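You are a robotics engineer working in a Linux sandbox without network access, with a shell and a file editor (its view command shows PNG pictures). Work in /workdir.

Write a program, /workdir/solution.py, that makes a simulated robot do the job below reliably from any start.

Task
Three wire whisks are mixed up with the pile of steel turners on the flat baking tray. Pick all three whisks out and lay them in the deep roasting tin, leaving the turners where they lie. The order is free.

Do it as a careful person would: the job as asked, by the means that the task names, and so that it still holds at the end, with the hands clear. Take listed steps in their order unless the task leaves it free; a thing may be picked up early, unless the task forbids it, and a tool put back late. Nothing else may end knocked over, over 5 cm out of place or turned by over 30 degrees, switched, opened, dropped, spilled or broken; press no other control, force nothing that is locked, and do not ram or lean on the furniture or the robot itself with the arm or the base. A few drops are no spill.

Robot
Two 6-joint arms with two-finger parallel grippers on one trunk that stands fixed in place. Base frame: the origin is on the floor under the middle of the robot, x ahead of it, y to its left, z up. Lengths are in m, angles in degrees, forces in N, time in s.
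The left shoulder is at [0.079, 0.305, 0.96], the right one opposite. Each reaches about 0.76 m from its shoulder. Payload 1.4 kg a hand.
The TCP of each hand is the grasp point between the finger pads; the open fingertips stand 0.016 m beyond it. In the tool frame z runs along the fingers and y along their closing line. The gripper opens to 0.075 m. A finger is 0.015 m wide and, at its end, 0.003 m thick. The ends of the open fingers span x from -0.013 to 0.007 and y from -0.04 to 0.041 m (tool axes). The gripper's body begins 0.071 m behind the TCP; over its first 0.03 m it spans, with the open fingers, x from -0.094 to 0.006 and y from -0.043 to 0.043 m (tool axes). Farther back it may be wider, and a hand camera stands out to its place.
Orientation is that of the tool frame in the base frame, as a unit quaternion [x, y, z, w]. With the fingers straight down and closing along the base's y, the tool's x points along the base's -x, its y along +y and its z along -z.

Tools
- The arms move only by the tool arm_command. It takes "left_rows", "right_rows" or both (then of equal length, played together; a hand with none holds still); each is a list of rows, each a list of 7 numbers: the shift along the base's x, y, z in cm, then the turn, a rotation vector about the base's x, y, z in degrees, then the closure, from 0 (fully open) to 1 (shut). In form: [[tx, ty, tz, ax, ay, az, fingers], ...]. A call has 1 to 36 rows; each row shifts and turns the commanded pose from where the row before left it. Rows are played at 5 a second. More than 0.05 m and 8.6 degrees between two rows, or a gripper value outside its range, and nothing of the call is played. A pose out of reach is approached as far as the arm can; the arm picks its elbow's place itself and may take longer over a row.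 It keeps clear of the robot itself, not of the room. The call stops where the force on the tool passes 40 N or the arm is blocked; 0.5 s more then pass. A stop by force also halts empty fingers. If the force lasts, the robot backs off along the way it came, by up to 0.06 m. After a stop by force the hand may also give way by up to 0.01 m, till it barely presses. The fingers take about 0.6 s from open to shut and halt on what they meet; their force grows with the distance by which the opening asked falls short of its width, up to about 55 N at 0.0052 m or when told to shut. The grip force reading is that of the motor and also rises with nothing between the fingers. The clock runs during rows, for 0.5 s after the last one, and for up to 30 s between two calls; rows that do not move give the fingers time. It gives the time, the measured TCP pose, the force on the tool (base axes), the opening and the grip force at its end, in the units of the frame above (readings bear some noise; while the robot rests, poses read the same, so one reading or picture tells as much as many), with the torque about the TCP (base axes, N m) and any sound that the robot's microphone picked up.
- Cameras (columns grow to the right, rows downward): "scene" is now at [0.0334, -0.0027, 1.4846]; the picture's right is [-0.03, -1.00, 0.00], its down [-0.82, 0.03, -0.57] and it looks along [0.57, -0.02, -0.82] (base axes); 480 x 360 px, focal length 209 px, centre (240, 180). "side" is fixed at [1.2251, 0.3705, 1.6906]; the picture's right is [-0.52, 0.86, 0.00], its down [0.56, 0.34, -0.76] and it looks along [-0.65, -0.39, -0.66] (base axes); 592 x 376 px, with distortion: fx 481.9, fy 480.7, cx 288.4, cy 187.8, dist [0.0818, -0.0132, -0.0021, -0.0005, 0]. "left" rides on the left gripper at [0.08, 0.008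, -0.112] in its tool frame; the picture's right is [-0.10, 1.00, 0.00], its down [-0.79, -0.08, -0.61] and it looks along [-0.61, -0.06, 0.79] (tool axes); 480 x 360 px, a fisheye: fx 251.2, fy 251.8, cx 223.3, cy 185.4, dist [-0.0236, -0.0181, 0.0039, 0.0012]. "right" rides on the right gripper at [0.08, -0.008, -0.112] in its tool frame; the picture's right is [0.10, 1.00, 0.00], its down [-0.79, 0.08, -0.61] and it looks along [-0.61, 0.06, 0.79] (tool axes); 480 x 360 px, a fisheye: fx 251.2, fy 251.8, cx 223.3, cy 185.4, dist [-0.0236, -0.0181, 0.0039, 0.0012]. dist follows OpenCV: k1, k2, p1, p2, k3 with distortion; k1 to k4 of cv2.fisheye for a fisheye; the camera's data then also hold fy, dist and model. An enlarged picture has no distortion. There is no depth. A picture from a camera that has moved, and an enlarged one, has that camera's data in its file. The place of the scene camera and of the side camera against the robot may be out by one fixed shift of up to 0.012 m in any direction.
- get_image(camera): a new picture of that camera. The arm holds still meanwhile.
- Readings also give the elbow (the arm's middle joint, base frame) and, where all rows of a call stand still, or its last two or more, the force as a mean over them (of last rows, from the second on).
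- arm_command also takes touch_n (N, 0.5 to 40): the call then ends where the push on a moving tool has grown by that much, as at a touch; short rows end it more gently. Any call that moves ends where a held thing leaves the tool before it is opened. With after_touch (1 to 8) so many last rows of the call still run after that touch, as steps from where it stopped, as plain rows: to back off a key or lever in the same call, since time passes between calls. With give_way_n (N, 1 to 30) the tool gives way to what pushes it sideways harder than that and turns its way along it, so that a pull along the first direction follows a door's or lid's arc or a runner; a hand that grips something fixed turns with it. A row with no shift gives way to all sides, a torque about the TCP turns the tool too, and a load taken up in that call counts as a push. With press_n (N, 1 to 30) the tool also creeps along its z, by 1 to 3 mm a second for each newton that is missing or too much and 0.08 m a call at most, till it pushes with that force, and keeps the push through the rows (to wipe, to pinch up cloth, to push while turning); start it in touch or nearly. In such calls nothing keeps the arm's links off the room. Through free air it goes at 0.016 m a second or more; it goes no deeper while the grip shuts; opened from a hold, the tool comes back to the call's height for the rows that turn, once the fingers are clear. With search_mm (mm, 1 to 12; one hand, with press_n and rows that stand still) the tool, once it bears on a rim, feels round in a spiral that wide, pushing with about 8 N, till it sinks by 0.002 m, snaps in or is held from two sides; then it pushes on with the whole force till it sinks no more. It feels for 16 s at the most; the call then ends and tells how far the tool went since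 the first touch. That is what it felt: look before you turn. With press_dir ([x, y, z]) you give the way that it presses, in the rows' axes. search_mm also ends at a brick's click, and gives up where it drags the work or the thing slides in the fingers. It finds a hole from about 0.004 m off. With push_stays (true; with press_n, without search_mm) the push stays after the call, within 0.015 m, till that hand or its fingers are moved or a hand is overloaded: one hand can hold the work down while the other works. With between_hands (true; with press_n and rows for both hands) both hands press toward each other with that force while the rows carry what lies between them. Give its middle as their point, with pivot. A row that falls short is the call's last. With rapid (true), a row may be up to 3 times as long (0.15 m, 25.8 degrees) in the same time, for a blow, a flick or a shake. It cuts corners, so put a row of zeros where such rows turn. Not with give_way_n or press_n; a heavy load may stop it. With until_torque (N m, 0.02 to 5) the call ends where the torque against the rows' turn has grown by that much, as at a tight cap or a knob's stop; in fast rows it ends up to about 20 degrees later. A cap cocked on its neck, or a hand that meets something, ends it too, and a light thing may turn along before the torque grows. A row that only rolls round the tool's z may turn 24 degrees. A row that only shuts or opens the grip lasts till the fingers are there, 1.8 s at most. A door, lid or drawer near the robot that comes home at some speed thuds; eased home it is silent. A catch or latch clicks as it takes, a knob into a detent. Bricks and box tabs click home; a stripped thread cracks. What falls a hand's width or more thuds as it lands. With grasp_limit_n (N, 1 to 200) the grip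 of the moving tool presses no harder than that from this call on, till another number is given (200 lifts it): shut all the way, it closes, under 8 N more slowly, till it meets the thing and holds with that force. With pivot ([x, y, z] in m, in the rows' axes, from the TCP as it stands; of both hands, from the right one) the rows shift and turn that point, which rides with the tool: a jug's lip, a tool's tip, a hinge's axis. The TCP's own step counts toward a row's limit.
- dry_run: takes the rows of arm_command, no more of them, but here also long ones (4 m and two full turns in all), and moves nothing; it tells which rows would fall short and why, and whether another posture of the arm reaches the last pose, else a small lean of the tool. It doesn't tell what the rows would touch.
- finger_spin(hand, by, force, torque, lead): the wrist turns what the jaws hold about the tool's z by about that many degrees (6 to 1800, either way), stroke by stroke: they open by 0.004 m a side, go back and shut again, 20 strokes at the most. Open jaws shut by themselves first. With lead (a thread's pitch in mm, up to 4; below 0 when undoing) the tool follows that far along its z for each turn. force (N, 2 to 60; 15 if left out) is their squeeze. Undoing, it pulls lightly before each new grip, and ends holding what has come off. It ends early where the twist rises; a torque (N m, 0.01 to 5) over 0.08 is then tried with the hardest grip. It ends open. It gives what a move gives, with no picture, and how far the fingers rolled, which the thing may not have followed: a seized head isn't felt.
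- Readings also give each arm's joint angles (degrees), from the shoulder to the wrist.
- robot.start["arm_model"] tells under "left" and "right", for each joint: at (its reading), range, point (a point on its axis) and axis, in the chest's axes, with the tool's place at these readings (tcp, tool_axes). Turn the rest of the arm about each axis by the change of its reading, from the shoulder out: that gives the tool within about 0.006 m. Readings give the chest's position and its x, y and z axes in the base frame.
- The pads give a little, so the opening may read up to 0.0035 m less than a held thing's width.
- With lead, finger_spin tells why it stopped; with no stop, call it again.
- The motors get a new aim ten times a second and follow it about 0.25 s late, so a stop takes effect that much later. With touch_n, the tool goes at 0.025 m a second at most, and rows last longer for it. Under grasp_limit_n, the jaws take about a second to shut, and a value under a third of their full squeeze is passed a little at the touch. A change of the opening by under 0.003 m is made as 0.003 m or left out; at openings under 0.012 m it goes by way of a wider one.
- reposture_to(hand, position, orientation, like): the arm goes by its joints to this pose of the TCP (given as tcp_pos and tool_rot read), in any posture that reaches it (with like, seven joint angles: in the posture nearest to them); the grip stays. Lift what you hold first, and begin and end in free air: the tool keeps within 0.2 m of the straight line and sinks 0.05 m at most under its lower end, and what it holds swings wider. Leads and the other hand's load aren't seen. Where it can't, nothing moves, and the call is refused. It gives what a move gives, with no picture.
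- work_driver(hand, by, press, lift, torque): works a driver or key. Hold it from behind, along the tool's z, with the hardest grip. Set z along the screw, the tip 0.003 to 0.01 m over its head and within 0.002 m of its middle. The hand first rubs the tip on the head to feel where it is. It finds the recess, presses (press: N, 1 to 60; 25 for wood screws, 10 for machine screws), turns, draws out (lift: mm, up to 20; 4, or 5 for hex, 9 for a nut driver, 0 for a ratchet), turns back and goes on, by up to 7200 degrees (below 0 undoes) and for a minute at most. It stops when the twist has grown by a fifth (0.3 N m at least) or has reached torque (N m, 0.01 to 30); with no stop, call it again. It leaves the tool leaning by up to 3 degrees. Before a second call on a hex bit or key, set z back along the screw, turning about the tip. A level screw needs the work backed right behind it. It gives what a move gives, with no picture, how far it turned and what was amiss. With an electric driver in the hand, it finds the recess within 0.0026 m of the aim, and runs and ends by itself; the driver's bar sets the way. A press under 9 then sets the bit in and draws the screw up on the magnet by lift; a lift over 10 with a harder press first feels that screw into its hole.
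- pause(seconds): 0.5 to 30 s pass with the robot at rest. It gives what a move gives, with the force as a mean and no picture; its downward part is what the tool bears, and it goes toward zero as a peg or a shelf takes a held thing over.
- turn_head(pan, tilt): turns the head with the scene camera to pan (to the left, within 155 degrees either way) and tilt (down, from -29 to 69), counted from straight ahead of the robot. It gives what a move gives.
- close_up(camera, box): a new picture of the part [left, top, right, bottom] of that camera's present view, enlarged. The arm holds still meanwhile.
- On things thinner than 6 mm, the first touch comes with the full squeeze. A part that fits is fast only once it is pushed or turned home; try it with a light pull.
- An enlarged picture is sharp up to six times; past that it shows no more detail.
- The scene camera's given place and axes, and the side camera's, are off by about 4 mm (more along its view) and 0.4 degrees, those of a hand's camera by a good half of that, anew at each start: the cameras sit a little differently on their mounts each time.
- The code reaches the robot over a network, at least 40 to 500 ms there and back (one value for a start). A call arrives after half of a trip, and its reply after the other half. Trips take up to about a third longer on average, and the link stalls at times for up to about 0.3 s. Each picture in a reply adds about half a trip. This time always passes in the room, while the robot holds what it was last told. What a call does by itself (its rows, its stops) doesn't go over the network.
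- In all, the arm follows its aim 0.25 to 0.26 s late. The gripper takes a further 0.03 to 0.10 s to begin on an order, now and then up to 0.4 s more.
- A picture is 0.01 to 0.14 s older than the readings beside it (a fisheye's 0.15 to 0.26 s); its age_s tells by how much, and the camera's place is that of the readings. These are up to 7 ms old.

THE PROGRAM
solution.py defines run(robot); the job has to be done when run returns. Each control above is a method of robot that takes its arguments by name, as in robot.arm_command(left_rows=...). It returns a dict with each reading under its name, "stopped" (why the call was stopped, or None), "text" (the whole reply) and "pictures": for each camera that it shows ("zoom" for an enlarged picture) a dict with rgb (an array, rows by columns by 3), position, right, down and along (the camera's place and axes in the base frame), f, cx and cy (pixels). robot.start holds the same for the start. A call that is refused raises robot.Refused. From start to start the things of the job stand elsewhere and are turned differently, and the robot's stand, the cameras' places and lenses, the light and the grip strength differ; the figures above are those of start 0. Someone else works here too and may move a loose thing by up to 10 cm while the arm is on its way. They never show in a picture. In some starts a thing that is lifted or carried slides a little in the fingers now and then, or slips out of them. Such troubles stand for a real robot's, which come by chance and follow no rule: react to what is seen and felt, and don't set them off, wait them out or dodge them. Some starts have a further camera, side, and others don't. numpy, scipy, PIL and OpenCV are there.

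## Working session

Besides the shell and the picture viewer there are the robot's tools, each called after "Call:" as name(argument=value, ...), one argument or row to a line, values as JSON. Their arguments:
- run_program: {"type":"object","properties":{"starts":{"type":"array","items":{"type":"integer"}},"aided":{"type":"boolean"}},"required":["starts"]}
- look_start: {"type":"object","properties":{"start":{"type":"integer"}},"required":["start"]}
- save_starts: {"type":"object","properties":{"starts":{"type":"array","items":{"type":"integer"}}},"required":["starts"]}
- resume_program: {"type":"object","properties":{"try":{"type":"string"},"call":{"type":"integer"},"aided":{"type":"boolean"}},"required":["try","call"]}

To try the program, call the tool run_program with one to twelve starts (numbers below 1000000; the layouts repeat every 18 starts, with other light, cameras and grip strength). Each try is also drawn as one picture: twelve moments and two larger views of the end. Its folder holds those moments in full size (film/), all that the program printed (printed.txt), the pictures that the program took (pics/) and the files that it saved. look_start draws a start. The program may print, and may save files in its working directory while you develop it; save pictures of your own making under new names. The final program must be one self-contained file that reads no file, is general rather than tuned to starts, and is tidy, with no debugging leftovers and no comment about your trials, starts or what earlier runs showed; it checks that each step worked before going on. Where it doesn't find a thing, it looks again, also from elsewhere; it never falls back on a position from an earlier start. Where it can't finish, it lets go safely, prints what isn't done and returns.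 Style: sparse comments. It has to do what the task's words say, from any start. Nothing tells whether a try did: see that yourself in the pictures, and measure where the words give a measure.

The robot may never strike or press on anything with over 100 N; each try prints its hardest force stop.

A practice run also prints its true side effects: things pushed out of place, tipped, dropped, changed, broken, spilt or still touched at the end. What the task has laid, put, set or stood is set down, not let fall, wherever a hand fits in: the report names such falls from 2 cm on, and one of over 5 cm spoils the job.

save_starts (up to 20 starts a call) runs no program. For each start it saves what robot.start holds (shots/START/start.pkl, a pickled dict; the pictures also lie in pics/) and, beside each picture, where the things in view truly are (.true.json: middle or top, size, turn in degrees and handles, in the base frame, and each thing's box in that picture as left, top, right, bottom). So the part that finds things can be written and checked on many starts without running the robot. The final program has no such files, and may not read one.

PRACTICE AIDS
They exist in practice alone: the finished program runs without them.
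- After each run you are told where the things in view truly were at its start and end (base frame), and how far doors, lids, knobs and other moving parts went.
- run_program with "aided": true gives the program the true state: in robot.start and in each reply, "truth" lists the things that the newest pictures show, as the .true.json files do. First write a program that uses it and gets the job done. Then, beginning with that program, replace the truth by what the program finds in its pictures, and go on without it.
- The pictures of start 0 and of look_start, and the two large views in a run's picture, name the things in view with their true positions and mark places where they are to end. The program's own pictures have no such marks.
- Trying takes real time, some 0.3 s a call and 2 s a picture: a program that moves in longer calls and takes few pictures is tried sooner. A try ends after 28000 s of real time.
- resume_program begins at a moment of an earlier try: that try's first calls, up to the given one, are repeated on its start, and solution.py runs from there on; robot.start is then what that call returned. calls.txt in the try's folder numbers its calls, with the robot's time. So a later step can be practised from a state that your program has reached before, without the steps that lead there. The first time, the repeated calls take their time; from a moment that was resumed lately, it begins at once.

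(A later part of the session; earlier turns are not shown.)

```bash
cd /workdir; cat src/c_plan.py
```

```text
# ---------------------------------------------------------------- planning

PICK_OPENING, RELEASE_OPENING, PASS_OPENING, HELD_OPENING = 0.05, 0.042, 0.06, 0.02
APPROACH, MOST_LEAN = 0.10, np.radians(30)
IMPOSSIBLE = 1000.0
HANDOVER_COST = 4.0
SPINE = np.array([0.005, 0.04, 0.08, 0.12, 0.16, 0.2, 0.24, 0.27])

Pick = namedtuple("Pick", "cost hand whisk held pose roll")
Place = namedtuple("Place", "cost whisk pose above")
Handover = namedtuple("Handover", "cost giver_pose taken roll")


class Scene:
    """The pans, and the whisks in the order in which they came to lie."""

    def __init__(self, tin, tray, whisks):
        self.tin, self.tray, self.whisks = tin, tray, whisks
        self.pans = [pan for pan in (tin, tray) if pan]

    def without(self, whisk):
        return Scene(self.tin, self.tray, [w for w in self.whisks if w is not whisk])

    def with_tin_at(self, tin):
        """The scene after the tin has been moved with all that lies in it."""
        swing = (tin.yaw - self.tin.yaw + np.pi / 2) % np.pi - np.pi / 2
        tin = tin._replace(yaw=self.tin.yaw + swing)
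        return Scene(tin, self.tray, [Whisk(from_pan(tin, in_pan(self.tin, w.butt)), turn(2, swing) @ w.axis)
                                      if self.in_tin(w) else w for w in self.whisks])

    def split(self, whisk):
        """The scene that was there before a whisk, and the whisks that came after it."""
        k = [w is whisk for w in self.whisks].index(True)
        return Scene(self.tin, self.tray, self.whisks[:k]), self.whisks[k + 1:]

    def in_tin(self, whisk):
        return outside(self.tin, spine(whisk, FINE)).max() < 0.004

    def let_down(self, whisk):
        """The height at its balance point and the slope with which a whisk rests on what is under it."""
        points = spine(whisk, FINE)
        ground = np.where(outside(self.tray, points) < 0, TURNERS, FLOOR) if self.tray else np.full(len(FINE), FLOOR)
        # A butt that only just reaches a wall is taken to lie inside it.
        walls = [np.where((abs(outside(pan, points)) < 0.003) & (FINE > 0.02), TABLE + pan.size[2], 0) for pan in self.pans]
        needed = np.max([ground] + walls + [rests_on(whisk, w) for w in self.whisks], 0) + radius(FINE)
        slopes = np.linspace(-0.4, 0.4, 81)
        heights = (needed - slopes[:, None] * (FINE - BALANCE)).max(1)
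        return heights.min(), slopes[heights.argmin()]

    def gap(self, points):
        return np.min([gap_to_wall(pan, points) for pan in self.pans] + [gap_to_whisk(w, points) for w in self.whisks], 0)

    def whisk_gap(self, whisk):
        return (self.gap(spine(whisk, SPINE)) - radius(SPINE)).min(-1)


def strain(hand, *poses):
    """Cost of coming near the ends of the joints."""
    slack = np.min([joint_slack(inverse(hand, pose)) for pose in poses], 0)
    return np.where(slack > 2, (over(14, slack) / 6)**2, IMPOSSIBLE)


def joint_slack(q):
    """Degrees left to the nearest end of a joint; near full stretch, 1.5 mm of reach count as a degree."""
    reach = (UPPER_ARM + FOREARM) * (np.cos((JOINT_LOW[2] - ELBOW_BEND) / 2) - np.cos((q[..., 2] - ELBOW_BEND) / 2))
    return np.minimum(np.degrees(np.minimum(q - JOINT_LOW, JOINT_HIGH - q).min(-1)), reach / 0.0015)


def crowding(gap, wanted):
    return (2 * over(wanted, gap) / wanted)**3


def plan_pick(scene, whisk, hand, failures=()):
    """The best grip on a whisk's handle; it differs from grips that have failed at the same place."""
    s, lean, facing, roll = grid([0.093, 0.08, 0.06, 0.035], np.radians(np.arange(-30, 41, 10)), [-1, 1],
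                                 np.radians(np.arange(-50, 51, 5)))
    tips = hand_points(tool_pose(whisk, hold(s, lean, facing, 0.0), roll), PICK_OPENING)[:, :4, 2].min(1)
    held = hold(s, lean, facing, np.clip(FLOOR - tips, -0.002, 0.003))
    pose = tool_pose(whisk, held, roll)
    points = np.concatenate([hand_points(backed(pose, d), PICK_OPENING) for d in (0, 0.015, 0.04)], 1)
    cost = (strain(hand, pose, backed(pose, APPROACH)) + (roll / 0.45)**2 + (lean / 0.35)**2 + (0.093 - s) / 0.015
            + 2.5 * (facing > 0) + crowding(scene.without(whisk).gap(points).min(1), 0.012)
            + (over(FLOOR - 0.003, points[..., 2].min(1)) / 0.004)**2)
    for failed in failures:
        cost += 3 * np.exp(-(norm(pose.p - failed.p) / 0.025)**2)
    k = cost.argmin()
    return Pick(cost[k], hand, whisk, pick_out(held, k), pick_out(pose, k), roll[k])


def plan_lift(hand, pose):
    """As straight up as the arm's reach allows."""
    for slant in (0, 0.5):
        lifted = Pose(pose.p + APPROACH * (Z - slant * pose.R[:, 2] * [1, 1, 0]), pose.R)
        if joint_slack(inverse(hand, lifted)) > 5:
            return lifted
    return backed(pose, APPROACH)


def resting(middle, yaw, ground):
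    axis = heading(yaw, REST_TILT)
    butt = middle - axis * LENGTH / 2
    butt[..., 2] = ground + radius(0.006)
    return Whisk(butt, axis)


def plan_setting_down(scene, hand, held, spots, spot_cost, ground):
    """The best of some resting places for a held whisk, with the tool's pose there and above it."""
    spot_cost = spot_cost + crowding(scene.whisk_gap(spots), 0.035)
    spot, roll, slant = grid(np.argsort(spot_cost)[:150], np.radians(np.arange(-50, 51, 5)), [0.0, 1.0])
    whisk = pick_out(spots, spot)
    # A whisk that hangs steeply in the fingers swings back as it touches down.
    lean = np.arcsin(held.axis[2])
    pose = tool_pose(whisk, swung(held, np.sign(held.axis[0]) * (lean - np.clip(lean, -MOST_LEAN, MOST_LEAN))), roll)
    points = hand_points(pose, RELEASE_OPENING)
    short = over(ground + 0.1 * norm(points - pose.p[:, None]), points[..., 2]).max(1)
    pose = Pose(pose.p + short[:, None] * Z, pose.R)
    droop = over(ground, (spine(in_base(pose, held), SPINE)[..., 2] - radius(SPINE)).min(1))
    rise = Z - slant[:, None] * pose.R[..., 2] * [1, 1, 0]
    above = Pose(pose.p + rise * (0.11 + droop[:, None]), pose.R)
    cost = spot_cost[spot] + strain(hand, pose, above, backed(pose, 0.06)) + (roll / 0.4)**2 + 0.5 * slant + (short / 0.012)**2
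    best = np.argsort(cost)[:400]
    points = np.concatenate([hand_points(backed(pick_out(pose, best), d), RELEASE_OPENING) for d in (0, 0.02)], 1)
    sinking = Whisk(whisk.butt[best] + 0.025 * rise[best], whisk.axis[best])
    cost = cost[best] + crowding(scene.gap(points).min(1), 0.028) + crowding(scene.whisk_gap(sinking), 0.025)
    k = best[cost.argmin()]
    return Place(cost.min(), pick_out(whisk, k), pick_out(pose, k), pick_out(above, k))


def plan_place(scene, hand, held):
    """Whisks go lengthwise into three lanes of the tin, so that each leaves room for the next."""
    shift, lane, way, skew = grid([-0.035, -0.018, 0, 0.018, 0.035], np.arange(-0.105, 0.11, 0.015),
                                  [0, np.pi], np.radians([-12, -6, 0, 6, 12]))
    middle = from_pan(scene.tin, np.stack([shift, lane, 0 * lane], -1))
    spots = resting(middle, scene.tin.yaw + way + skew, FLOOR)
    to_come = WHISKS - 1 - sum(map(scene.in_tin, scene.whisks))
    off_lane = np.minimum(np.abs(lane), np.abs(np.abs(lane) - 0.09))
    cost = (1 if to_come > 0 else 0.1) * ((off_lane / 0.01)**2 + (skew / 0.05)**2)
    return plan_setting_down(scene, hand, held, spots, cost, FLOOR)


def plan_put_back(scene, hand, held):
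    """A free place across the tray, for a whisk that cannot go on to the tin."""
    lane, way = grid(np.arange(-0.13, 0.131, 0.01), [-np.pi / 2, np.pi / 2])
    spots = resting(from_pan(scene.tray, lane[:, None] * X), scene.tray.yaw + way, TURNERS)
    return plan_setting_down(Scene(scene.tin, None, scene.whisks), hand, held, spots, 0 * lane, TURNERS + 0.004)


def finger_cloud(pose, opening):
    z, share, side = grid(np.arange(0.016, -0.072, -0.008), np.linspace(0, 1, 6), [-1, 1])
    back = np.interp(-z, [-0.016, 0.02, 0.045, 0.071], [-0.013, -0.035, -0.056, -0.094])
    local = np.stack([0.007 + share * (back - 0.007), side * (opening / 2 + 0.002 + 0.1 * (0.016 - z)), z], -1)
    return np.concatenate([pose.p + local @ pose.R.T, hand_points(pose, opening)[34:]])


def gap_between_hands(held, taken, roll_apart):
    whisk = Whisk(np.zeros(3), X)
    giver, taker = tool_pose(whisk, held, 0.0), tool_pose(whisk, taken, roll_apart)
    return min(cdist(finger_cloud(giver, a), finger_cloud(taker, b)).min()
               for a, b in ((HELD_OPENING, PASS_OPENING), (HELD_OPENING, HELD_OPENING), (RELEASE_OPENING, HELD_OPENING)))


def plan_handover(scene, giver, held):
    """Where the two hands meet, and how the taker grips so that it can lay the whisk in the tin."""
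    taker = OTHER[giver]
    x, y, z, yaw = grid([0.4, 0.45, 0.5], np.arange(-0.1, 0.11, 0.05), [0.99], np.radians(np.arange(-180, 180, 15)))
    axis = heading(yaw)
    whisk = Whisk((np.stack([x, y, z], -1) - 0.07 * axis)[:, None], axis[:, None])
    rolls = np.radians(np.arange(-80, 81, 10))

    def side_cost(hand, grip):
        pose = tool_pose(whisk, grip, rolls)
        pose = Pose(pose.p, np.broadcast_to(pose.R, pose.p.shape + (3,)))
        low = hand_points(pose, PASS_OPENING)[..., 2].min(-1)
        wrist = (pose.p - pose.R @ TCP_FROM_WRIST)[..., 1] - y[:, None]
        return pose, (strain(hand, pose, backed(pose, 0.08)) + (over(0.965, low) / 0.01)**2
                      + (over(0.1, SIDE[hand] * wrist) / 0.02)**2)

    giver_pose, giver_cost = side_cost(giver, held)
    giver_cost = giver_cost + ((y / 0.1)**2 + ((x - 0.45) / 0.1)**2 + (over(0.42, x + 0.2 * axis[:, 0]) / 0.05)**2)[:, None]
    steps = np.subtract.outer(np.arange(len(rolls)), np.arange(len(rolls)))
    best = Handover(np.inf, None, None, None)
    free_s = [0.028, 0.04] if grip_place(held) > 0.07 else [0.1, 0.088]
    for s, lean, facing in zip(*grid(free_s, np.radians([0, 20]), [-1, 1])):
        taken = hold(s, lean, facing, 0.002)
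        pair_cost = np.full(steps.shape, IMPOSSIBLE)
        for step in (-14, -12, -10, 10, 12, 14):
            gap = gap_between_hands(held, taken, np.radians(-10 * step))
            pair_cost[steps == step] = crowding(gap, 0.028) if gap > 0.01 else IMPOSSIBLE
        cost = giver_cost[:, :, None] + side_cost(taker, taken)[1][:, None, :] + pair_cost
        k, i, j = np.unravel_index(cost.argmin(), cost.shape)
        total = cost.min() + plan_place(scene, taker, taken).cost + 1.5 * (facing > 0) + 0.5 * (s == free_s[0])
        if total < best.cost:
            best = Handover(total, pick_out(giver_pose, (k, i)), taken, rolls[j])
    return best


def clear_of_giver(taken, planned, seen):
    """The taker's grip, shifted away from the giver's if that seems nearer than planned; half of that is camera error."""
    s = grip_place(taken)
    way = np.sign(s - grip_place(planned))
    shifted = np.clip(s + way * over(way * (grip_place(seen) - grip_place(planned)), 0.005) / 2, 0.025, NECK - 0.012)
    if way * (shifted - grip_place(seen)) < 0.025:
        raise Setback("the first hand leaves no room on the handle")
    return Whisk(along(taken, s - shifted), taken.axis)


def plan_route(scene, hand, start, goal, held=None, obstacles=None):
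    """A path through joint space, bowed so that the hand and its load stay clear of things, low and over the table."""
    t = np.linspace(0, 1, 13)[:, None]
    first, last = inverse(hand, start), inverse(hand, goal)
    bows = np.zeros((135, 6))
    bows[:, 1:5] = np.radians(np.stack(grid([0, -8, -18], [0, -8, 8, -18, 18], [0, -12, 12], [0, -12, 12]), -1))
    q = first + (last - first) * t + np.sin(np.pi * t) * bows[:, None]
    pose = forward(hand, q)
    points = hand_points(pose, FULL_OPENING if held is None else HELD_OPENING)
    gap = np.minimum(scene.gap(points), points[..., 2] - FLOOR - 0.01).min(-1)
    cost = 0.5 * norm(bows) + IMPOSSIBLE * (joint_slack(q[:, 1:-1]).min(1) < min(3, *joint_slack(q[0, [0, -1]])))
    if held is not None:
        whisk = in_base(pose, held)
        low = (spine(whisk, SPINE)[..., 2] - radius(SPINE)).min(-1) - FLOOR - 0.01
        gap = np.minimum(gap, np.minimum(scene.whisk_gap(whisk), low))
        middle = along(whisk, NECK)
        cost += (over(middle[..., 2], 1.0) / 0.05 + over(0.39, middle[..., 0]) / 0.03 + (whisk.axis[..., 2] / 0.4)**2).mean(1)
        points = np.concatenate([points, spine(whisk, SPINE)], -2)
    if obstacles is not None:
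        gap = np.minimum(gap, cKDTree(obstacles).query(points)[0].min(-1) - 0.015)
    cost += crowding(gap, 0.04).mean(1) * 4
    fine = np.linspace(0, 1, 200)[:, None]
    return forward(hand, first + (last - first) * fine + np.sin(np.pi * fine) * bows[cost.argmin()])
```

```bash
cd /workdir; cat src/d_arms.py src/b2_find.py src/b3_whisk.py
```

```text
# ---------------------------------------------------------------- arms

class Arms:
    def __init__(self, robot):
        self.robot = robot
        self.reading = robot.start
        self.aim = {hand: self.pose(hand) for hand in SIDE}
        self.closure = dict.fromkeys(SIDE, 0.0)

    def pose(self, hand):
        R = Rotation.from_quat(self.reading[hand + "_tool_rot"]).as_matrix()
        return Pose(np.array(self.reading[hand + "_tcp_pos"]), R)

    def trail(self, hand):
        """How far the soft joints leave the hand off its aim."""
        return self.pose(hand).p - self.aim[hand].p

    def opening(self, hand):
        return self.reading[hand + "_grip_width"]

    def points(self, hand):
        return hand_points(self.pose(hand), self.opening(hand))

    def play(self, stops, **options):
        """Take each hand through its list of poses, one a row."""
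        count = max(map(len, stops.values()))
        for first in range(0, count, 36):
            rows, trail = {}, {hand: self.trail(hand) for hand in stops}
            for hand, poses in stops.items():
                rows[hand + "_rows"] = []
                for i in range(first, min(first + 36, count)):
                    last, pose = self.aim[hand], poses[min(i, len(poses) - 1)]
                    row = [*100 * (pose.p - last.p), *np.degrees(rotvec(pose.R @ last.R.T)), self.closure[hand]]
                    rows[hand + "_rows"].append([float(value) for value in row])
                    self.aim[hand] = pose
            self.reading = self.robot.arm_command(**rows, **options)
            if self.reading["stopped"]:
                self.aim.update({hand: self.pose(hand) for hand in stops})
                raise Setback(self.reading["stopped"])
            if any("out of reach" in key for key in self.reading):
                self.aim.update({hand: Pose(self.pose(hand).p - trail[hand], self.pose(hand).R) for hand in stops})
                if all(alike(self.aim[hand], poses[-1], 0.025, 12) for hand, poses in stops.items()):
                    return
                raise Setback("the arm does not reach its place")

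    def follow(self, paths, pace=1.0, **options):
        stops = {}
        for hand, path in paths.items():
            turns = norm(rotvec(path.R[1:] @ np.swapaxes(path.R[:-1], 1, 2)))
            rows = np.r_[0, np.cumsum(np.maximum(norm(np.diff(path.p, axis=0)) / 0.025, turns / np.radians(5)))]
            t = np.linspace(0, 1, int(rows[-1] / pace) + 2)[1:]
            index = np.searchsorted(rows, rows[-1] * t * t * (3 - 2 * t))
            index[-1] = len(rows) - 1
            stops[hand] = [pick_out(path, i) for i in index]
        self.play(stops, **options)

    def line(self, hand, goal):
        start, t = self.aim[hand], np.linspace(0, 1, 200)[:, None]
        return Pose(start.p + t * (goal.p - start.p), from_rotvec(t * rotvec(goal.R @ start.R.T)) @ start.R)

    def move(self, hand, goal, pace=0.6, **options):
        self.follow({hand: self.line(hand, goal)}, pace, **options)

    def corrected(self, hand, goal):
        """The aim that brings the hand to goal if it goes on trailing its aim as it does now."""
        return Pose(goal.p - np.clip(self.trail(hand), -0.018, 0.018), self.aim[hand].R @ self.pose(hand).R.T @ goal.R)

    def reach(self, hand, goal, tries):
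        for k in range(tries):
            aim = self.corrected(hand, goal)
            if joint_slack(inverse(hand, aim)) < 1:
                aim = goal
            self.move(hand, aim, 0.4)
            if norm(self.pose(hand).p - goal.p) < 0.004 + 0.001 * k:
                return

    def pin(self, hand):
        """Make sure of the aim, which a stopped call leaves uncertain."""
        aim = self.aim[hand]
        self.reading = self.robot.reposture_to(hand=hand, position=aim.p.tolist(), like=list(self.reading[hand + "_joint angles"]),
                                               orientation=Rotation.from_matrix(aim.R).as_quat().tolist())

    def prepare(self, hand, opening):
        """The fingers go to this opening during the next move."""
        self.closure[hand] = float(np.clip(1 - opening / FULL_OPENING, 0, 1))

    def set_opening(self, hand, opening):
        self.prepare(hand, opening)
        self.play({hand: [self.aim[hand]] * 3})

    def ease(self, hand):
        """Stop pressing on what is under the hand."""
        excess = over(self.trail(hand)[2], 0.007)
        if excess > 0.002:
            self.play({hand: [Pose(self.aim[hand].p + excess * Z, self.aim[hand].R)]})


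def raised(hand, pose):
    """The pose high over a hand's place, with the fingers leaning away from the robot as far as that needs."""
    across = turn(2, inverse(hand, pose)[0]) @ Y
    poses = Pose(np.r_[pose.p[:2], max(pose.p[2], 1.0)], from_rotvec(np.outer(np.radians([0, -15, -30, -45]), across)) @ pose.R)
    return Pose(poses.p, poses.R[strain(hand, poses).argmin()])


def parked(hand):
    return forward(hand, np.radians([80 * SIDE[hand], -5, 85, 70, 0, 0]))


def whole_arm(camera, hand, pose, opening, shape):
    """Where an arm hides the view of the head."""
    joints = skeleton(hand, inverse(hand, pose))
    upper_arm, forearm = np.linspace(*joints[:2], 9), np.linspace(*joints[1:3], 9) + 0.025 * Z
    wrist = np.r_[np.linspace(*joints[2:], 3), np.linspace(joints[3], joints[3] + 0.066 * pose.R[:, 2], 3)]
    mask = np.zeros(shape, np.uint8)
    for points, size in ((upper_arm, 0.065), (forearm, 0.055), (wrist, 0.046), (hand_points(pose, opening), 0.011)):
        sizes = size * camera.focal[0] / np.maximum((points - camera.position) @ camera.axes[2], 0.1)
        for centre, pixels in zip(np.rint(camera.project(points)), sizes):
            cv2.circle(mask, (int(centre[0]), int(centre[1])), int(pixels), 1, -1)
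    return mask > 0


class View:
    """A picture reduced to the direction and the clearness of its lines."""

    def __init__(self, camera, values, usable):
        self.camera, self.values = camera, values
        self.usable = cv2.erode(usable.astype(np.float32), np.ones((7, 7)), borderValue=0)
        gx, gy = gradient(blur(values, 0.7) - blur(values, 2))
        tensor = np.dstack([gy * gy - gx * gx, -2 * gx * gy, gx * gx + gy * gy])
        smooth = blur(tensor, 1.8)
        grain = self.grain = np.percentile(smooth[self.usable > 0, 2], 25) + 0.02
        self.lines = smooth[..., :2] / (smooth[..., 2:] + 6 * grain) * self.usable[..., None]
        self.slopes = np.dstack(gradient(blur(values, 0.6))) * self.usable[..., None] / (12 * np.sqrt(grain))

    def agreement(self, uv, tangent):
        """From 0 to 1: how clearly the lines at these pixels run along the given unit tangents."""
        lines = sample(self.lines, uv)
        clearness = np.hypot(lines[..., 0], lines[..., 1]) + 1e-6
        x, y = tangent[..., 0], tangent[..., 1]
        return clearness * np.exp(10 * ((lines[..., 0] * (x * x - y * y) + lines[..., 1] * 2 * x * y) / clearness - 1))

    def edge(self, uv, tangent):
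        slopes = sample(self.slopes, uv)
        across = np.abs(slopes[..., 0] * tangent[..., 1] - slopes[..., 1] * tangent[..., 0])
        return across / (1 + across + 2 * np.abs(dot(slopes, tangent)))

    def wire(self, uv, tangent):
        """An edge a pixel to either side, as a thin line has."""
        return np.maximum(*(self.edge(uv + tangent[..., ::-1] * np.float32([side, -side]), tangent) for side in (-1, 1)))

    def seen(self, values, uv, middling):
        """Values of a measure, with pixels that are out of sight counted as middling."""
        return values + middling * (1 - sample(self.usable, uv))

    def trace(self, curves):
        """Pixel places and unit tangents at the middles of the pieces of curves in space."""
        uv = self.camera.project(curves).astype(np.float32)
        step = np.diff(uv, axis=-2)
        return uv[..., :-1, :] + step / 2, step / (norm(step)[..., None] + 1e-6)


class Plan:
    """The lines of a view as if they lay in one level plane, sorted by direction."""
    CELL, DIRECTIONS = 0.004, 60

    def __init__(self, view, low, high, z):
        self.low, self.z = np.array(low), z
        x, y = np.meshgrid(*(np.arange(a, b, self.CELL / 2) for a, b in zip(low, high)))
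        points = np.stack([x, y, np.full_like(x, z)], -1)
        uv = view.camera.project(points)
        (ux, vx), (uy, vy) = (np.moveaxis(view.camera.project(points + 0.001 * a) - uv, -1, 0) for a in (X, Y))
        lines = sample(view.lines, uv)
        slant = np.arctan2(lines[..., 1], lines[..., 0]) / 2
        du, dv = np.cos(slant), np.sin(slant)
        direction = np.arctan2(ux * dv - vx * du, vy * du - uy * dv).astype(np.float32)
        self.angles = np.arange(2 * self.DIRECTIONS) * np.pi / self.DIRECTIONS
        self.layers = [cv2.pyrDown(norm(lines) * np.exp(20 * (np.cos(2 * (direction - np.float32(a))) - 1)))
                       for a in self.angles[:self.DIRECTIONS]]

    def stroke(self, i, length):
        """How well a line of that length and of the i-th direction, centred on each cell, is borne out."""
        half = int(length / self.CELL / 2)
        kernel = np.zeros((2 * half + 1,) * 2, np.float32)
        cells = np.rint(np.linspace(-half, half, 4 * half)[:, None] * heading(self.angles[i])[:2]).astype(int) + half
        np.add.at(kernel, (cells[:, 1], cells[:, 0]), 1 / len(cells))
        return cv2.filter2D(self.layers[i % self.DIRECTIONS], -1, kernel, borderType=cv2.BORDER_CONSTANT).clip(0)

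    def shifted(self, layer, offset):
        return cv2.warpAffine(layer, np.c_[np.eye(2), -offset[:2] / self.CELL], layer.shape[::-1])

    def peaks(self, scores, count, spacing):
        """Places and directions of the best local maxima."""
        scores = np.array(scores)
        best, which = scores.max(0), scores.argmax(0)
        size = int(spacing / self.CELL) * 2 + 1
        rows, columns = np.nonzero((best >= cv2.dilate(best, np.ones((size, size)))) & (best > 0))
        order = np.argsort(-best[rows, columns])[:count]
        return [(np.r_[self.low + self.CELL * np.array([c, r]), self.z], self.angles[which[r, c]])
                for r, c in zip(rows[order], columns[order])]


def climb(score, spread, rounds=10, count=200):
    """Cross-entropy search round zero: the best offset and its score."""
    rng = np.random.default_rng(0)
    mean, cover = np.zeros(len(spread)), np.diag(np.square(spread))
    best = (-np.inf, mean)
    for _ in range(rounds):
        tries = np.vstack([mean, best[1], rng.multivariate_normal(mean, cover, count)])
        values = score(tries)
        elite = tries[np.argsort(-values)[:count // 10]]
        best = (values.max(), elite[0])
        cover = 0.25 * cover + 0.75 * (elite - mean).T @ (elite - mean) / len(elite)
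        mean = elite.mean(0)
    return best[1], best[0]


def pan_score(view, size, x, y, yaw, lift):
    """Lines along the rim and the foot of each wall, and none just above the rim."""
    corners = np.array([[1, 1, 0], [1, -1, 0], [-1, -1, 0], [-1, 1, 0], [1, 1, 0]]) * size / 2
    sides = np.moveaxis(np.linspace(corners[:-1], corners[1:], 26)[2:-2], 0, 1)
    curves = apply(turn(2, yaw)[:, None, None], sides) + np.stack([x, y, TABLE + lift], -1)[:, None, None]
    uv, tangent = view.trace(curves + (size[2] - 0.001) * Z)
    rim = view.seen(view.agreement(uv, tangent) * (1 + view.wire(uv, tangent)) / 2, uv, 0.3).mean(-1)
    uv, tangent = view.trace(curves + 0.003 * Z)
    foot = view.seen(view.agreement(uv, tangent), uv, 0.3).mean(-1)
    above = view.agreement(*view.trace(curves + (size[2] + 0.016) * Z)).mean(-1)
    return (0.7 * np.sqrt(rim) + 0.3 * np.sqrt(foot) - 0.1 * above).mean(-1) - 0.01 * (lift / 0.012)**2


def fit_pan(view, guess, trust=1.0):
    start = np.array([*guess[:3], 0])
    offset, score = climb(lambda d: pan_score(view, guess.size, *(start + d).T) - 0.01 * (norm(d * [1, 1, 0.2, 0]) / trust)**2,
                          [0.008, 0.008, 0.02, 0.006], 8, 120)
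    return Pan(*(start + offset)[:3], guess.size), score


def find_pans(view, size, low, high):
    """Pans of a size with their scores, the likeliest first."""
    plan = Plan(view, low, high, TABLE + size[2])
    count, scores = plan.DIRECTIONS, []
    for i in range(count):
        sides = []
        for j, length, width in ((i, size[0], size[1]), (i + count // 2, size[1], size[0])):
            stroke = np.sqrt(cv2.dilate(plan.stroke(j, length - 0.04), np.ones((3, 3))))
            sides += [plan.shifted(stroke, heading(plan.angles[j] + np.pi / 2) * side * width / 2) for side in (-1, 1)]
        scores.append(np.mean(sides, 0))
    return sorted((fit_pan(view, Pan(*p[:2], yaw, size)) for p, yaw in plan.peaks(scores, 6, 0.015)), key=lambda fit: -fit[1])

def whisk_cues(view, whisk):
    """How well each part of a whisk shows at these poses; parts out of sight count as middling."""
    across = unit(np.cross(whisk.axis, whisk.butt - view.camera.position))[:, None, None]
    toward = np.cross(whisk.axis[:, None, None], across)

    def surface(s, radii, angles):
        return spine(whisk, s)[:, None] + radii[:, None] * (np.sin(angles)[:, None, None] * across
                                                            + np.cos(angles)[:, None, None] * toward)

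    def seen(measure, uv, tangent, middling):
        return view.seen(measure(uv, tangent), uv, middling).mean((1, 2))

    def flanks(s, radii):
        uv, tangent = view.trace(surface(s, radii, np.radians([-90, 90])))
        normal = tangent[..., ::-1] * np.float32([1, -1])
        return uv, tangent, normal * np.sign(dot(normal, uv - uv[:, ::-1]))[..., None]

    def arc(s):
        s = np.array([s])
        return view.trace(np.swapaxes(surface(s, radius(s), np.radians(np.linspace(-60, 60, 8))), 1, 2))

    cues = {}
    s = np.linspace(0.004, NECK - 0.002, 21)
    cues["stripes"] = seen(view.agreement, *view.trace(surface(s, radius(s), np.radians([-55, -25, 0, 25, 55]))), 0.6)
    uv, tangent, out = flanks(s, radius(s))
    cues["outline"] = seen(view.edge, uv, tangent, 0.4)
    cues["halo"] = np.mean([seen(view.edge, uv + d * out, tangent, 0.15) for d in (3, 5, 7)], 0)
    s = np.linspace(NECK + 0.01, BELLY - 0.002, 17)
    fan = np.interp(s, [NECK, BELLY], [0.0045, 0.03])
    lines = spine(whisk, s)[:, None] + np.outer(np.linspace(-0.95, 0.95, 8), fan)[..., None] * across
    cues["fan"] = seen(view.agreement, *view.trace(lines), 0.5)
    uv, tangent, _ = flanks(s, 0.85 * fan)
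    straight = view.trace(spine(whisk, s))[1][:, None]
    cues["flare"] = seen(lambda uv, tangent: view.agreement(uv, tangent) - view.agreement(uv, straight), uv, tangent, 0.15)
    uv, tangent, out = flanks(s, fan)
    cues["fan_outline"] = seen(view.wire, uv - out, tangent, 0.45)
    cues["fan_halo"] = np.mean([seen(view.edge, uv + d * out, tangent, 0.15) for d in (4, 6, 8)], 0)
    s = np.linspace(BELLY + 0.003, LENGTH - 0.002, 10)
    cues["head"] = seen(view.agreement, *flanks(s, radius(s) - 0.001)[:2], 0.4)
    s = np.linspace(-0.014, -0.004, 3)
    cues["beyond"] = seen(view.agreement, *view.trace(surface(s, np.full(3, 0.01), np.radians([-70, -30, 0, 30, 70]))), 0.1)
    cues["butt"] = seen(view.wire, *arc(0.0), 0.3)
    cues["neck"] = seen(view.wire, *arc(NECK), 0.2)
    return cues


WEIGHTS = dict(stripes=0.5, outline=1.0, halo=-0.8, fan=0.8, flare=0.6, fan_outline=0.4, fan_halo=-0.4, head=0.25, beyond=-0.15, butt=0.1, neck=0.1)


def whisk_score(view, whisk):
    return sum(WEIGHTS[name] * value for name, value in whisk_cues(view, whisk).items())


def fit_whisk(view, guess, up, spread, trust):
    """Refine a whisk; the five offsets are along it, across it, up, and its swing and tilt."""
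    axes = frame(guess.axis, up)

    def moved(d):
        axis = unit(np.insert(d[..., 3:], 0, 1, -1) @ axes.T)
        return Whisk(along(guess, 0.1) + d[..., :3] @ axes.T - 0.1 * axis, axis)

    offset, score = climb(lambda d: whisk_score(view, moved(d)) - 0.01 * ((d / trust)**2).sum(1), spread, 12, 200)
    return moved(offset), score


def whisk_candidates(view, low, high, z, count):
    """Places where lines fan out from the end of a band of parallel ones."""
    plan = Plan(view, low, high, z)
    n = len(plan.angles)
    strokes = [plan.stroke(i, 0.1) for i in range(plan.DIRECTIONS)] * 2
    rays = [plan.shifted(stroke, 0.085 * heading(a)) for stroke, a in zip(strokes, plan.angles)]
    scores = []
    for i, a in enumerate(plan.angles):
        handle = blur(plan.shifted(strokes[i], -0.04 * heading(a)), 1.2)
        sides = [sum(rays[(i + side * j) % n] for j in (2, 3, 4)) / 3 for side in (-1, 1)]
        scores.append(handle * np.sqrt(sides[0] * sides[1]))
    return [Whisk(p - 0.1 * heading(yaw, REST_TILT), heading(yaw, REST_TILT)) for p, yaw in plan.peaks(scores, count, 0.016)]


def best_of(fits):
    return max(fits, key=lambda fit: fit[1])


def distinct(camera, fits):
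    """Fits from the best down, without those that cover a better one in the picture."""
    kept = []
    for whisk, score in sorted(fits, key=lambda fit: -fit[1]):
        rays = spine(whisk, FINE) - camera.position
        gaps = [cdist(unit(rays), unit(spine(other, FINE) - camera.position)).min(1) * norm(rays) for other, _ in kept]
        if all((gap < 0.012).mean() < 0.4 for gap in gaps):
            kept.append((whisk, score))
    return kept
```

```bash
cd /workdir; cat dev/build.sh dev/recorder.py dev/debug.py dev/sub.py dev/t6.py dev/t16.py dev/t8.py; ls runs | tail -20; cat runs/015_start41/events.txt
```

```text
#!/bin/bash
cd /workdir && cat src/a_geom.py src/b*.py src/c_plan.py src/d_arms.py "$@" > solution.py
import pickle
class Recorder:
    def __init__(s,robot):
        s._r=robot; s.start=robot.start; s.Refused=robot.Refused; s.log=[]; s.tag=''; s.guess=None; s.n=0; s.state=None; s.moves=[]
    def __getattr__(s,name):
        f=getattr(s._r,name)
        def call(**kw):
            r=f(**kw); s.n+=1
            if 'left_tcp_pos' in r: s.state={k:v for k,v in r.items() if k not in('pictures','truth')}; s.moves.append((s.n,name,kw,s.state,r.get('truth')))
            for cam,pic in r.get('pictures',{}).items():
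                s.log.append(dict(n=s.n,tag=s.tag,cam=kw.get('camera',cam),box=kw.get('box'),zoom=cam=='zoom',pic={k:v for k,v in pic.items() if k!='rgb'},truth=r.get('truth'),state=s.state,guess=None if s.guess is None else tuple(s.guess)))
            return r
        return call
    def save(s): pickle.dump(dict(pics=s.log,moves=s.moves,start_truth=s.start.get('truth')),open('log.pkl','wb'))
import pickle,time,traceback
_LOG=dict(fits=[],events=[])
_ctx=dict(view=None,n=0,job=None)
def _say(*a):
    j=_ctx['job']; _LOG['events'].append('t%.0f c%d '%(j.arms.reading['t'],j.robot.n)+' '.join(str(x) for x in a))
def _w(w): return '(%.3f %.3f %.3f y%.0f t%.0f)'%(*along(w,.146),np.degrees(np.arctan2(w.axis[1],w.axis[0])),np.degrees(np.arcsin(w.axis[2])))
def _truth(j,near=None):
    T=j.robot.log[-1]['truth'] if j.robot.log else None
    if not T: return ''
    W=[t for t in T if t['name']=='whisk']
    if near is not None and W: W=[min(W,key=lambda t:norm(np.array(t['centre'])-along(near,.146)))]
    return 'TRUE '+' '.join('(%.3f %.3f %.3f y%.0f t%.0f)'%(*t['centre'],t['yaw'],t['tilt']) for t in W)
_fw=fit_whisk
def fit_whisk(view,guess,up,spread,trust):
    _ctx['view']=view; r=_fw(view,guess,up,spread,trust); _LOG['fits'].append((len(_ctx['job'].robot.log)-1,tuple(guess),tuple(r[0]),r[1])); return r
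def _wrap(cls,name,after):
    f=getattr(cls,name)
    def g(self,*a,**k):
        n0=len(_LOG['fits']); _ctx['job'].robot.guess=a[1] if name=='find_swing' else None; _ctx['job'].robot.tag=name if cls is Eyes else _ctx['job'].robot.tag
        try: r=f(self,*a,**k)
        except Setback as e:
            _say(name,'RAISED',e,[round(float(x[3]),2) for x in _LOG['fits'][n0:]]); raise
        after(self,r,[x for x in _LOG['fits'][n0:]],*a); return r
    setattr(cls,name,g)
def _sc(F,k=4): return [round(float(s),2) for w,s in distinct(_ctx['view'].camera,[(Whisk(*f[2]),f[3]) for f in F])[:k]]
_wrap(Eyes,'survey',lambda s,r,F,*a:_say('survey tin',r.tin and np.round(r.tin[:3],3),'tray',r.tray and np.round(r.tray[:3],3),*map(_w,r.whisks),_sc(F,5),_truth(_ctx['job'])))
_wrap(Eyes,'find_tin',lambda s,r,F,t:_say('tin','same' if r is t else np.round(r[:3],3)))
_wrap(Eyes,'find_swing',lambda s,r,F,h,held:_say('swing',h,'%.0f'%np.degrees(r),_sc(F),'believed',_w(in_base(s.arms.pose(h),held)),'fit',_w(Whisk(*max(F,key=lambda f:f[3])[2])),_truth(_ctx['job'],in_base(s.arms.pose(h),held))))
_wrap(Eyes,'find_lying',lambda s,r,F,h,u,e,*a:_say('lying',h,_w(r),'d%.0f'%(1000*apart(r,e)),_sc(F),_truth(_ctx['job'],r)))
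_wrap(Eyes,'centre_on',lambda s,r,F,h,e,*a:_say('centre',_w(r),'d%.0f'%(1000*apart(r,e)),_sc(F)))
_wrap(Eyes,'find_offered',lambda s,r,F,h,g,e:_say('offered',_w(r),'exp',_w(e),'s%.3f'%grip_place(in_tool(s.arms.pose(g),r)),_sc(F),_truth(_ctx['job'],r)))
_wrap(Arms,'reach',lambda s,r,F,h,g,*a:_say('reach',h,((s.pose(h).p-g.p)*1000).round(0),'lag',((s.pose(h).p-s.aim[h].p)*1000).round(0),'F',s.reading[h+'_wrist_force']))
_wrap(Arms,'set_opening',lambda s,r,F,h,o:_say('grip',h,o,s.opening(h),'F',s.reading[h+'_wrist_force']))
_wrap(Job,'choose',lambda s,r,F,W:_say('choose',r and (r.hand,round(float(r.cost),1),_w(r.whisk),'s%.3f'%grip_place(r.held),'ax',r.held.axis.round(2).tolist(),'roll%.0f'%np.degrees(r.roll))))
def _inhand(s,h,tag):
    if s.holding(h): _say(tag,h,'w',s.arms.opening(h),'believed',_w(in_base(s.arms.pose(h),s.held[h])))
_wrap(Job,'route',lambda s,r,F,h,g:_inhand(s,h,'routed'))
_wrap(Job,'set_down',lambda s,r,F,h,p:_say('set down',h,'cost%.1f'%p.cost,_w(p.whisk)))
_wrap(Job,'hand_over',lambda s,r,F,h,p:_say('handed over cost%.1f'%p.cost,'taken s%.3f'%grip_place(p.taken),p.taken.axis.round(2),'roll%.0f'%np.degrees(p.roll)))
_wrap(Job,'recover',lambda s,r,F:_say('recovered'))
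_att=Job.attempt
def _attempt(self,step,*a):
    ok=_att(self,step,*a)
    if not ok: _say('FAILED',step.__name__,self.arms.reading['stopped'])
    return ok
Job.attempt=_attempt
def run(robot):
    rec=Recorder(robot); _ctx['job']=j=Job(rec)
    try: j.run()
    finally:
        rec.save(); pickle.dump(_LOG,open('fits.pkl','wb')); open('events.txt','w').write('\n'.join(_LOG['events'])+'\n')
def sub(f,a,b):
    f='/workdir/src/'+[x for x in __import__('os').listdir('/workdir/src') if x.startswith(f)][0]
    s=open(f).read(); assert s.count(a)==1,(f,a,s.count(a)); open(f,'w').write(s.replace(a,b))
exec(open('/workdir/dev/common.py').read()); load('a','b','c','d','e')
import glob
for st in range(18):
    if st==6: continue
    sc=true_scene(json.load(open(f'shots/{st}/pics/000_scene.true.json'))['things'])
    if not sc.tin or not sc.tray: print(st,'incomplete'); continue
    W=sc.whisks; sc.whisks=[]
    for w in W:
        h,sl=sc.let_down(w); a=heading(np.arctan2(w.axis[1],w.axis[0]),np.arctan(sl)); m=along(w,BALANCE); m[2]=h
        sc.whisks.append(Whisk(m-BALANCE*a,a))
    j=Job.__new__(Job); j.scene=sc; j.failures=[]; out=[]
    for k in range(len(W)):
        p=j.choose([w for w in j.scene.whisks if not j.scene.in_tin(w)]); j.scene=j.scene.without(p.whisk)
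        pl=plan_place(j.scene,p.hand,p.held); ho=plan_handover(j.scene,p.hand,p.held); pb=plan_put_back(j.scene,p.hand,p.held)
        s='%s%.1f s%.2f f%d z%.3f pb%.0f dir%.0f ho%.0f'%(p.hand[0],p.cost,grip_place(p.held),np.sign(p.held.axis[0]),p.pose.p[2],pb.cost,pl.cost,ho.cost)
        if ho.cost+HANDOVER_COST<pl.cost: pl=plan_place(j.scene,OTHER[p.hand],ho.taken); s+=' H s%.3f f%d'%(grip_place(ho.taken),np.sign(ho.taken.axis[0]))
        j.scene.whisks.append(pl.whisk); out.append(s)
    print(st,' | '.join(out))
exec(open('/workdir/dev/common.py').read()); load('a','b','c','d','e')
for st in range(int(sys.argv[1]),18,2):
    if st==6: continue
    sc=true_scene(json.load(open(f'shots/{st}/pics/000_scene.true.json'))['things'])
    if not sc.tin or not sc.tray: print(st,'incomplete'); continue
    sc.whisks=[]; out=[]
    for lean in (-50,-25,0,25,50,70):
        held=hold(.093,np.radians(lean),-1,.002)
        out.append('l%d dir%.0f ho%.0f pb%.0f'%(lean,plan_place(sc,'left',held).cost,plan_handover(sc,'left',held).cost,plan_put_back(sc,'left',held).cost))
    print(st,' | '.join(out),flush=True)
exec(open('/workdir/dev/common.py').read()); load('a','b','c')
L=pickle.load(open('runs/'+sys.argv[1]+'/log.pkl','rb'))
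a,b=int(sys.argv[2]),int(sys.argv[3])
for n,name,kw,st,T in L['moves']:
    if a<=n<=b:
        hs=[h for h in SIDE if h+'_rows' in kw]
        print(n,name,'t%.1f'%st['t'],[(h,len(kw[h+'_rows']),np.round(np.sum(kw[h+'_rows'],0)[:3],1).tolist(),st[h+'_tcp_pos'],st[h+'_wrist_force'],st[h+'_grip_width'],st[h+'_joint angles']) for h in hs])
        if len(sys.argv)>4: print(st['text'][:1500]); print([k for k in st if 'reach' in k])
014_start41
014_start45
014_start55
014_start56
014_start57
014_start58
014_start59
014_start61
015_start19
015_start37
015_start41
015_start55
015_start59
015_start61
015_start62
015_start63
015_start64
015_start65
015_start66
015_start67
t6 c12 survey tin [ 0.56  -0.125  2.895] tray [0.525 0.31  0.005] (0.590 0.305 0.895 y-86 t5) (0.399 0.300 0.895 y-85 t5) (0.503 0.284 0.895 y-91 t5) [2.37, 2.12, 1.94, 1.54, 1.23] TRUE (0.591 0.305 0.895 y-87 t7) (0.496 0.283 0.900 y-90 t2) (0.394 0.306 0.896 y-86 t3)
t6 c12 choose ('left', 0.0, '(0.399 0.300 0.895 y-85 t5)', 's0.093', 'ax', [-1.0, 0.0, 0.0], 'roll5')
t31 c15 lying left (0.390 0.302 0.895 y-91 t4) d8 [1.96, 1.51, 1.32, 1.32] TRUE (0.394 0.306 0.896 y-86 t3)
t36 c18 centre (0.393 0.302 0.895 y-91 t4) d3 [2.15]
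t39 c19 reach left [2. 1. 0.] lag [2. 1. 5.] F [-1.0, 0.5, 1.4]
t40 c20 grip left 0 0.0198 F [-1.2, 1.2, 1.4]
t43 c23 swing left -3 [1.55, 0.82, 0.53, 0.36] believed (0.392 0.302 0.987 y-91 t5) fit (0.392 0.306 0.987 y-89 t7) TRUE (0.392 0.306 0.987 y-86 t2)
t57 c24 routed left w 0.0198 believed (0.523 0.023 0.988 y16 t-1)
t57 c26 swing left 2 [1.74, 1.15, 0.75, 0.71] believed (0.523 0.023 0.988 y16 t-1) fit (0.524 0.024 0.990 y16 t-6) TRUE (0.520 0.030 0.988 y13 t73)
t70 c29 offered (0.509 0.013 0.982 y13 t-6) exp (0.523 0.023 0.988 y16 t-1) s0.108 [1.36] TRUE (0.520 0.029 0.987 y12 t73)
t73 c30 reach right [-1.  2.  4.] lag [-1. -1.  6.] F [0.4, -1.1, 1.3]
t73 c32 offered (0.515 0.017 0.978 y15 t-10) exp (0.509 0.013 0.982 y13 t-6) s0.101 [1.56] TRUE (0.520 0.029 0.987 y12 t73)
t77 c33 reach right [ 1. -2. -3.] lag [ 1. -3.  2.] F [-2.7, -1.5, -1.5]
t78 c34 reach right [ 1.  0. -3.] lag [ 1. -3. -0.] F [-0.8, -0.9, -0.1]
t79 c35 grip right 0 0.0213 F [1.1, -0.3, -0.2]
t81 c36 grip left 0.042 0.0414 F [-2.5, -0.1, -0.6]
t91 c39 handed over cost2.2 taken s0.039 [-0.94  0.    0.34] roll30
t95 c40 routed right w 0.0198 believed (0.570 -0.128 0.988 y-14 t3)
t95 c43 swing right 0 [1.0, 0.46] believed (0.570 -0.128 0.988 y-14 t3) fit (0.463 -0.109 0.864 y-134 t-85) TRUE (0.575 -0.115 0.988 y-15 t90)
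t95 c50 tin same
t108 c52 reach right [0. 0. 3.] lag [-7.  1. -2.] F [1.1, 0.6, 0.6]
t109 c53 grip right 0.042 0.0418 F [1.7, 2.5, 0.0]
t109 c53 set down right cost0.2 (0.576 -0.129 0.888 y-14 t5)
t119 c66 survey tin [ 0.559 -0.122  2.898] tray [0.525 0.309 0.014] (0.590 0.304 0.895 y-86 t5) (0.501 0.283 0.895 y-91 t5) (0.578 -0.134 0.888 y-15 t5) [2.34, 2.32, 1.94, 1.55, 1.3] TRUE (0.591 0.305 0.895 y-87 t7) (0.496 0.283 0.900 y-90 t2) (0.574 -0.130 0.888 y-18 t60)
t119 c66 choose ('left', 0.2, '(0.501 0.283 0.895 y-91 t5)', 's0.093', 'ax', [-1.0, 0.0, 0.0], 'roll10')
t142 c69 lying left (0.492 0.284 0.895 y-97 t5) d7 [2.01, 1.87, 1.49, 0.91] TRUE (0.496 0.283 0.900 y-90 t2)
t147 c72 centre (0.496 0.283 0.895 y-96 t5) d4 [2.07]
t150 c73 reach left [ 1. -1.  0.] lag [1. 2. 6.] F [-3.0, 0.7, 2.2]
t152 c74 grip left 0 0.019 F [2.0, -0.1, 1.4]
t154 c77 swing left 16 [1.57, 1.09, 0.94, 0.73] believed (0.494 0.284 0.988 y-96 t5) fit (0.494 0.282 0.978 y-92 t-11) TRUE (0.500 0.283 0.971 y-88 t28)
t164 c78 routed left w 0.0167 believed (0.513 0.025 1.001 y-12 t4)
t164 c81 swing left 0 [0.96, 0.74, 0.61, 0.49] believed (0.513 0.025 1.001 y-12 t4) fit (0.463 0.009 0.965 y-12 t31) TRUE (0.506 0.034 0.951 y-9 t48)
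t164 c88 tin [ 0.554 -0.164  2.899]
t173 c89 routed left w 0.0167 believed (0.512 -0.005 0.999 y-12 t3)
t173 c92 swing left 0 [1.09, 0.74, 0.72, 0.52] believed (0.512 -0.005 0.999 y-12 t3) fit (0.506 -0.009 0.945 y-13 t-31) TRUE (0.503 -0.002 0.951 y-13 t54)
t173 c99 tin same
t183 c100 set_down RAISED stopped in row 6 (left hand): the held thing left the tool; the commanded pose is now the measured one []
t183 c100 FAILED transfer stopped in row 6 (left hand): the held thing left the tool; the commanded pose is now the measured one
t184 c101 grip left 0.042 0.0422 F [1.8, -1.3, 0.2]
t195 c104 recovered
t195 c114 survey tin [ 0.548 -0.207  2.905] tray [0.525 0.309 0.01 ] (0.591 0.302 0.895 y-86 t5) (0.510 0.013 0.887 y-19 t5) (0.569 -0.216 0.887 y-14 t5) [2.37, 2.18, 1.93, 1.56, 1.53] TRUE (0.591 0.305 0.895 y-87 t7) (0.508 0.018 0.884 y-21 t60) (0.563 -0.211 0.888 y-17 t60)
t195 c114 choose ('right', 1.1, '(0.510 0.013 0.887 y-19 t5)', 's0.092', 'ax', [-0.94, 0.0, 0.34], 'roll5')
t216 c117 lying right (0.503 0.006 0.888 y-21 t5) d8 [1.78, 1.34, 0.96] TRUE (0.508 0.018 0.884 y-21 t60)
t220 c120 centre (0.504 0.008 0.888 y-20 t5) d1 [1.76]
t222 c121 reach right [ 2. -0.  3.] lag [-1. -1.  7.] F [-5.4, -3.1, 0.7]
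t224 c122 grip right 0 0.0194 F [-3.9, -3.3, -1.0]
t226 c125 swing right 0 [0.8, 0.79, 0.72] believed (0.480 0.006 0.977 y-20 t4) fit (0.440 0.034 0.931 y11 t-76) TRUE (0.483 0.015 0.971 y-21 t62)
t235 c126 routed right w 0.0194 believed (0.503 -0.291 0.988 y-14 t3)
t235 c128 swing right 0 [1.15, 0.69] believed (0.503 -0.291 0.988 y-14 t3) fit (0.492 -0.277 0.992 y-13 t-6) TRUE (0.505 -0.282 0.981 y-15 t69)
t235 c135 tin same
t244 c137 reach right [ 7. -0.  6.] lag [ 2. -2.  5.] F [1.4, 0.2, 1.8]
t245 c138 grip right 0.042 0.0426 F [-1.8, -0.5, 1.3]
t245 c138 set down right cost0.0 (0.508 -0.290 0.888 y-14 t5)
t253 c151 survey tin [ 0.548 -0.207  2.904] tray [0.525 0.309 0.014] (0.591 0.302 0.895 y-86 t5) (0.571 -0.216 0.887 y-14 t5) (0.524 -0.286 0.887 y-10 t5) [2.5, 2.39, 1.93, 1.53, 1.22] TRUE (0.591 0.305 0.895 y-87 t7) (0.517 -0.283 0.888 y-14 t60) (0.563 -0.211 0.888 y-17 t60)
t253 c151 choose ('left', 0.5, '(0.591 0.302 0.895 y-86 t5)', 's0.093', 'ax', [-1.0, 0.0, 0.0], 'roll15')
t272 c154 lying left (0.584 0.305 0.895 y-93 t5) d10 [1.91, 1.47, 1.36, 1.24] TRUE (0.591 0.305 0.895 y-87 t7)
t275 c157 centre (0.588 0.305 0.895 y-92 t5) d3 [1.93]
t278 c158 reach left [ 1. -1. -1.] lag [1. 2. 7.] F [-11.3, -0.8, 1.4]
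t280 c159 grip left 0 0.0175 F [3.0, 1.1, 3.3]
t282 c162 swing left 1 [1.76, 0.65, 0.46, 0.42] believed (0.561 0.313 0.976 y-92 t5) fit (0.560 0.307 0.977 y-89 t4) TRUE (0.565 0.311 0.973 y-86 t16)
t294 c163 routed left w 0.0175 believed (0.523 0.024 0.983 y16 t-1)
t294 c165 swing left 12 [1.87, 0.46, 0.4, 0.4] believed (0.523 0.024 0.983 y16 t-1) fit (0.534 0.018 0.976 y7 t-10) TRUE (0.525 0.024 0.976 y3 t101)
t304 c168 offered (0.519 0.007 0.975 y1 t-9) exp (0.523 0.024 0.983 y16 t-1) s0.098 [1.56] TRUE (0.525 0.023 0.976 y3 t101)
t308 c169 reach right [0. 1. 4.] lag [-0. -1.  4.] F [2.8, 1.5, 2.0]
t308 c171 offered (0.531 0.015 0.972 y5 t-9) exp (0.519 0.007 0.975 y1 t-9) s0.086 [1.21] TRUE (0.525 0.023 0.976 y3 t101)
t311 c172 reach right [-1. -3. -3.] lag [-2. -4.  2.] F [-3.9, -2.3, -1.7]
t312 c173 reach right [ 1.  1. -0.] lag [-1. -3.  1.] F [-4.9, -3.2, -1.5]
t314 c174 grip right 0 0.0209 F [-4.5, -1.6, 0.2]
t316 c175 grip left 0.042 0.0422 F [-2.4, 0.8, 0.2]
t326 c178 handed over cost2.2 taken s0.039 [-0.94  0.    0.34] roll30
t329 c179 routed right w 0.0209 believed (0.561 -0.117 0.997 y-13 t3)
t329 c182 swing right 0 [1.12, 1.08, 0.57] believed (0.561 -0.117 0.997 y-13 t3) fit (0.477 -0.098 0.853 y-98 t-84) TRUE (0.555 -0.106 0.993 y-14 t131)
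t329 c189 tin same
t339 c191 reach right [-1.  1.  3.] lag [-7.  2.  1.] F [-0.8, 0.4, 0.8]
t341 c192 grip right 0.042 0.0418 F [1.1, 1.1, 1.8]
t341 c192 set down right cost0.2 (0.568 -0.119 0.888 y-14 t5)
t351 c205 survey tin [ 0.548 -0.207  2.906] tray [0.525 0.309 0.012] (0.571 -0.216 0.887 y-14 t5) (0.524 -0.286 0.887 y-10 t5) (0.564 -0.113 0.887 y-13 t5) [2.55, 2.5, 2.41, 1.52, 1.28] TRUE (0.560 -0.110 0.882 y-16 t120) (0.517 -0.283 0.888 y-14 t60) (0.563 -0.211 0.888 y-17 t60)
t351 c205 choose None
```

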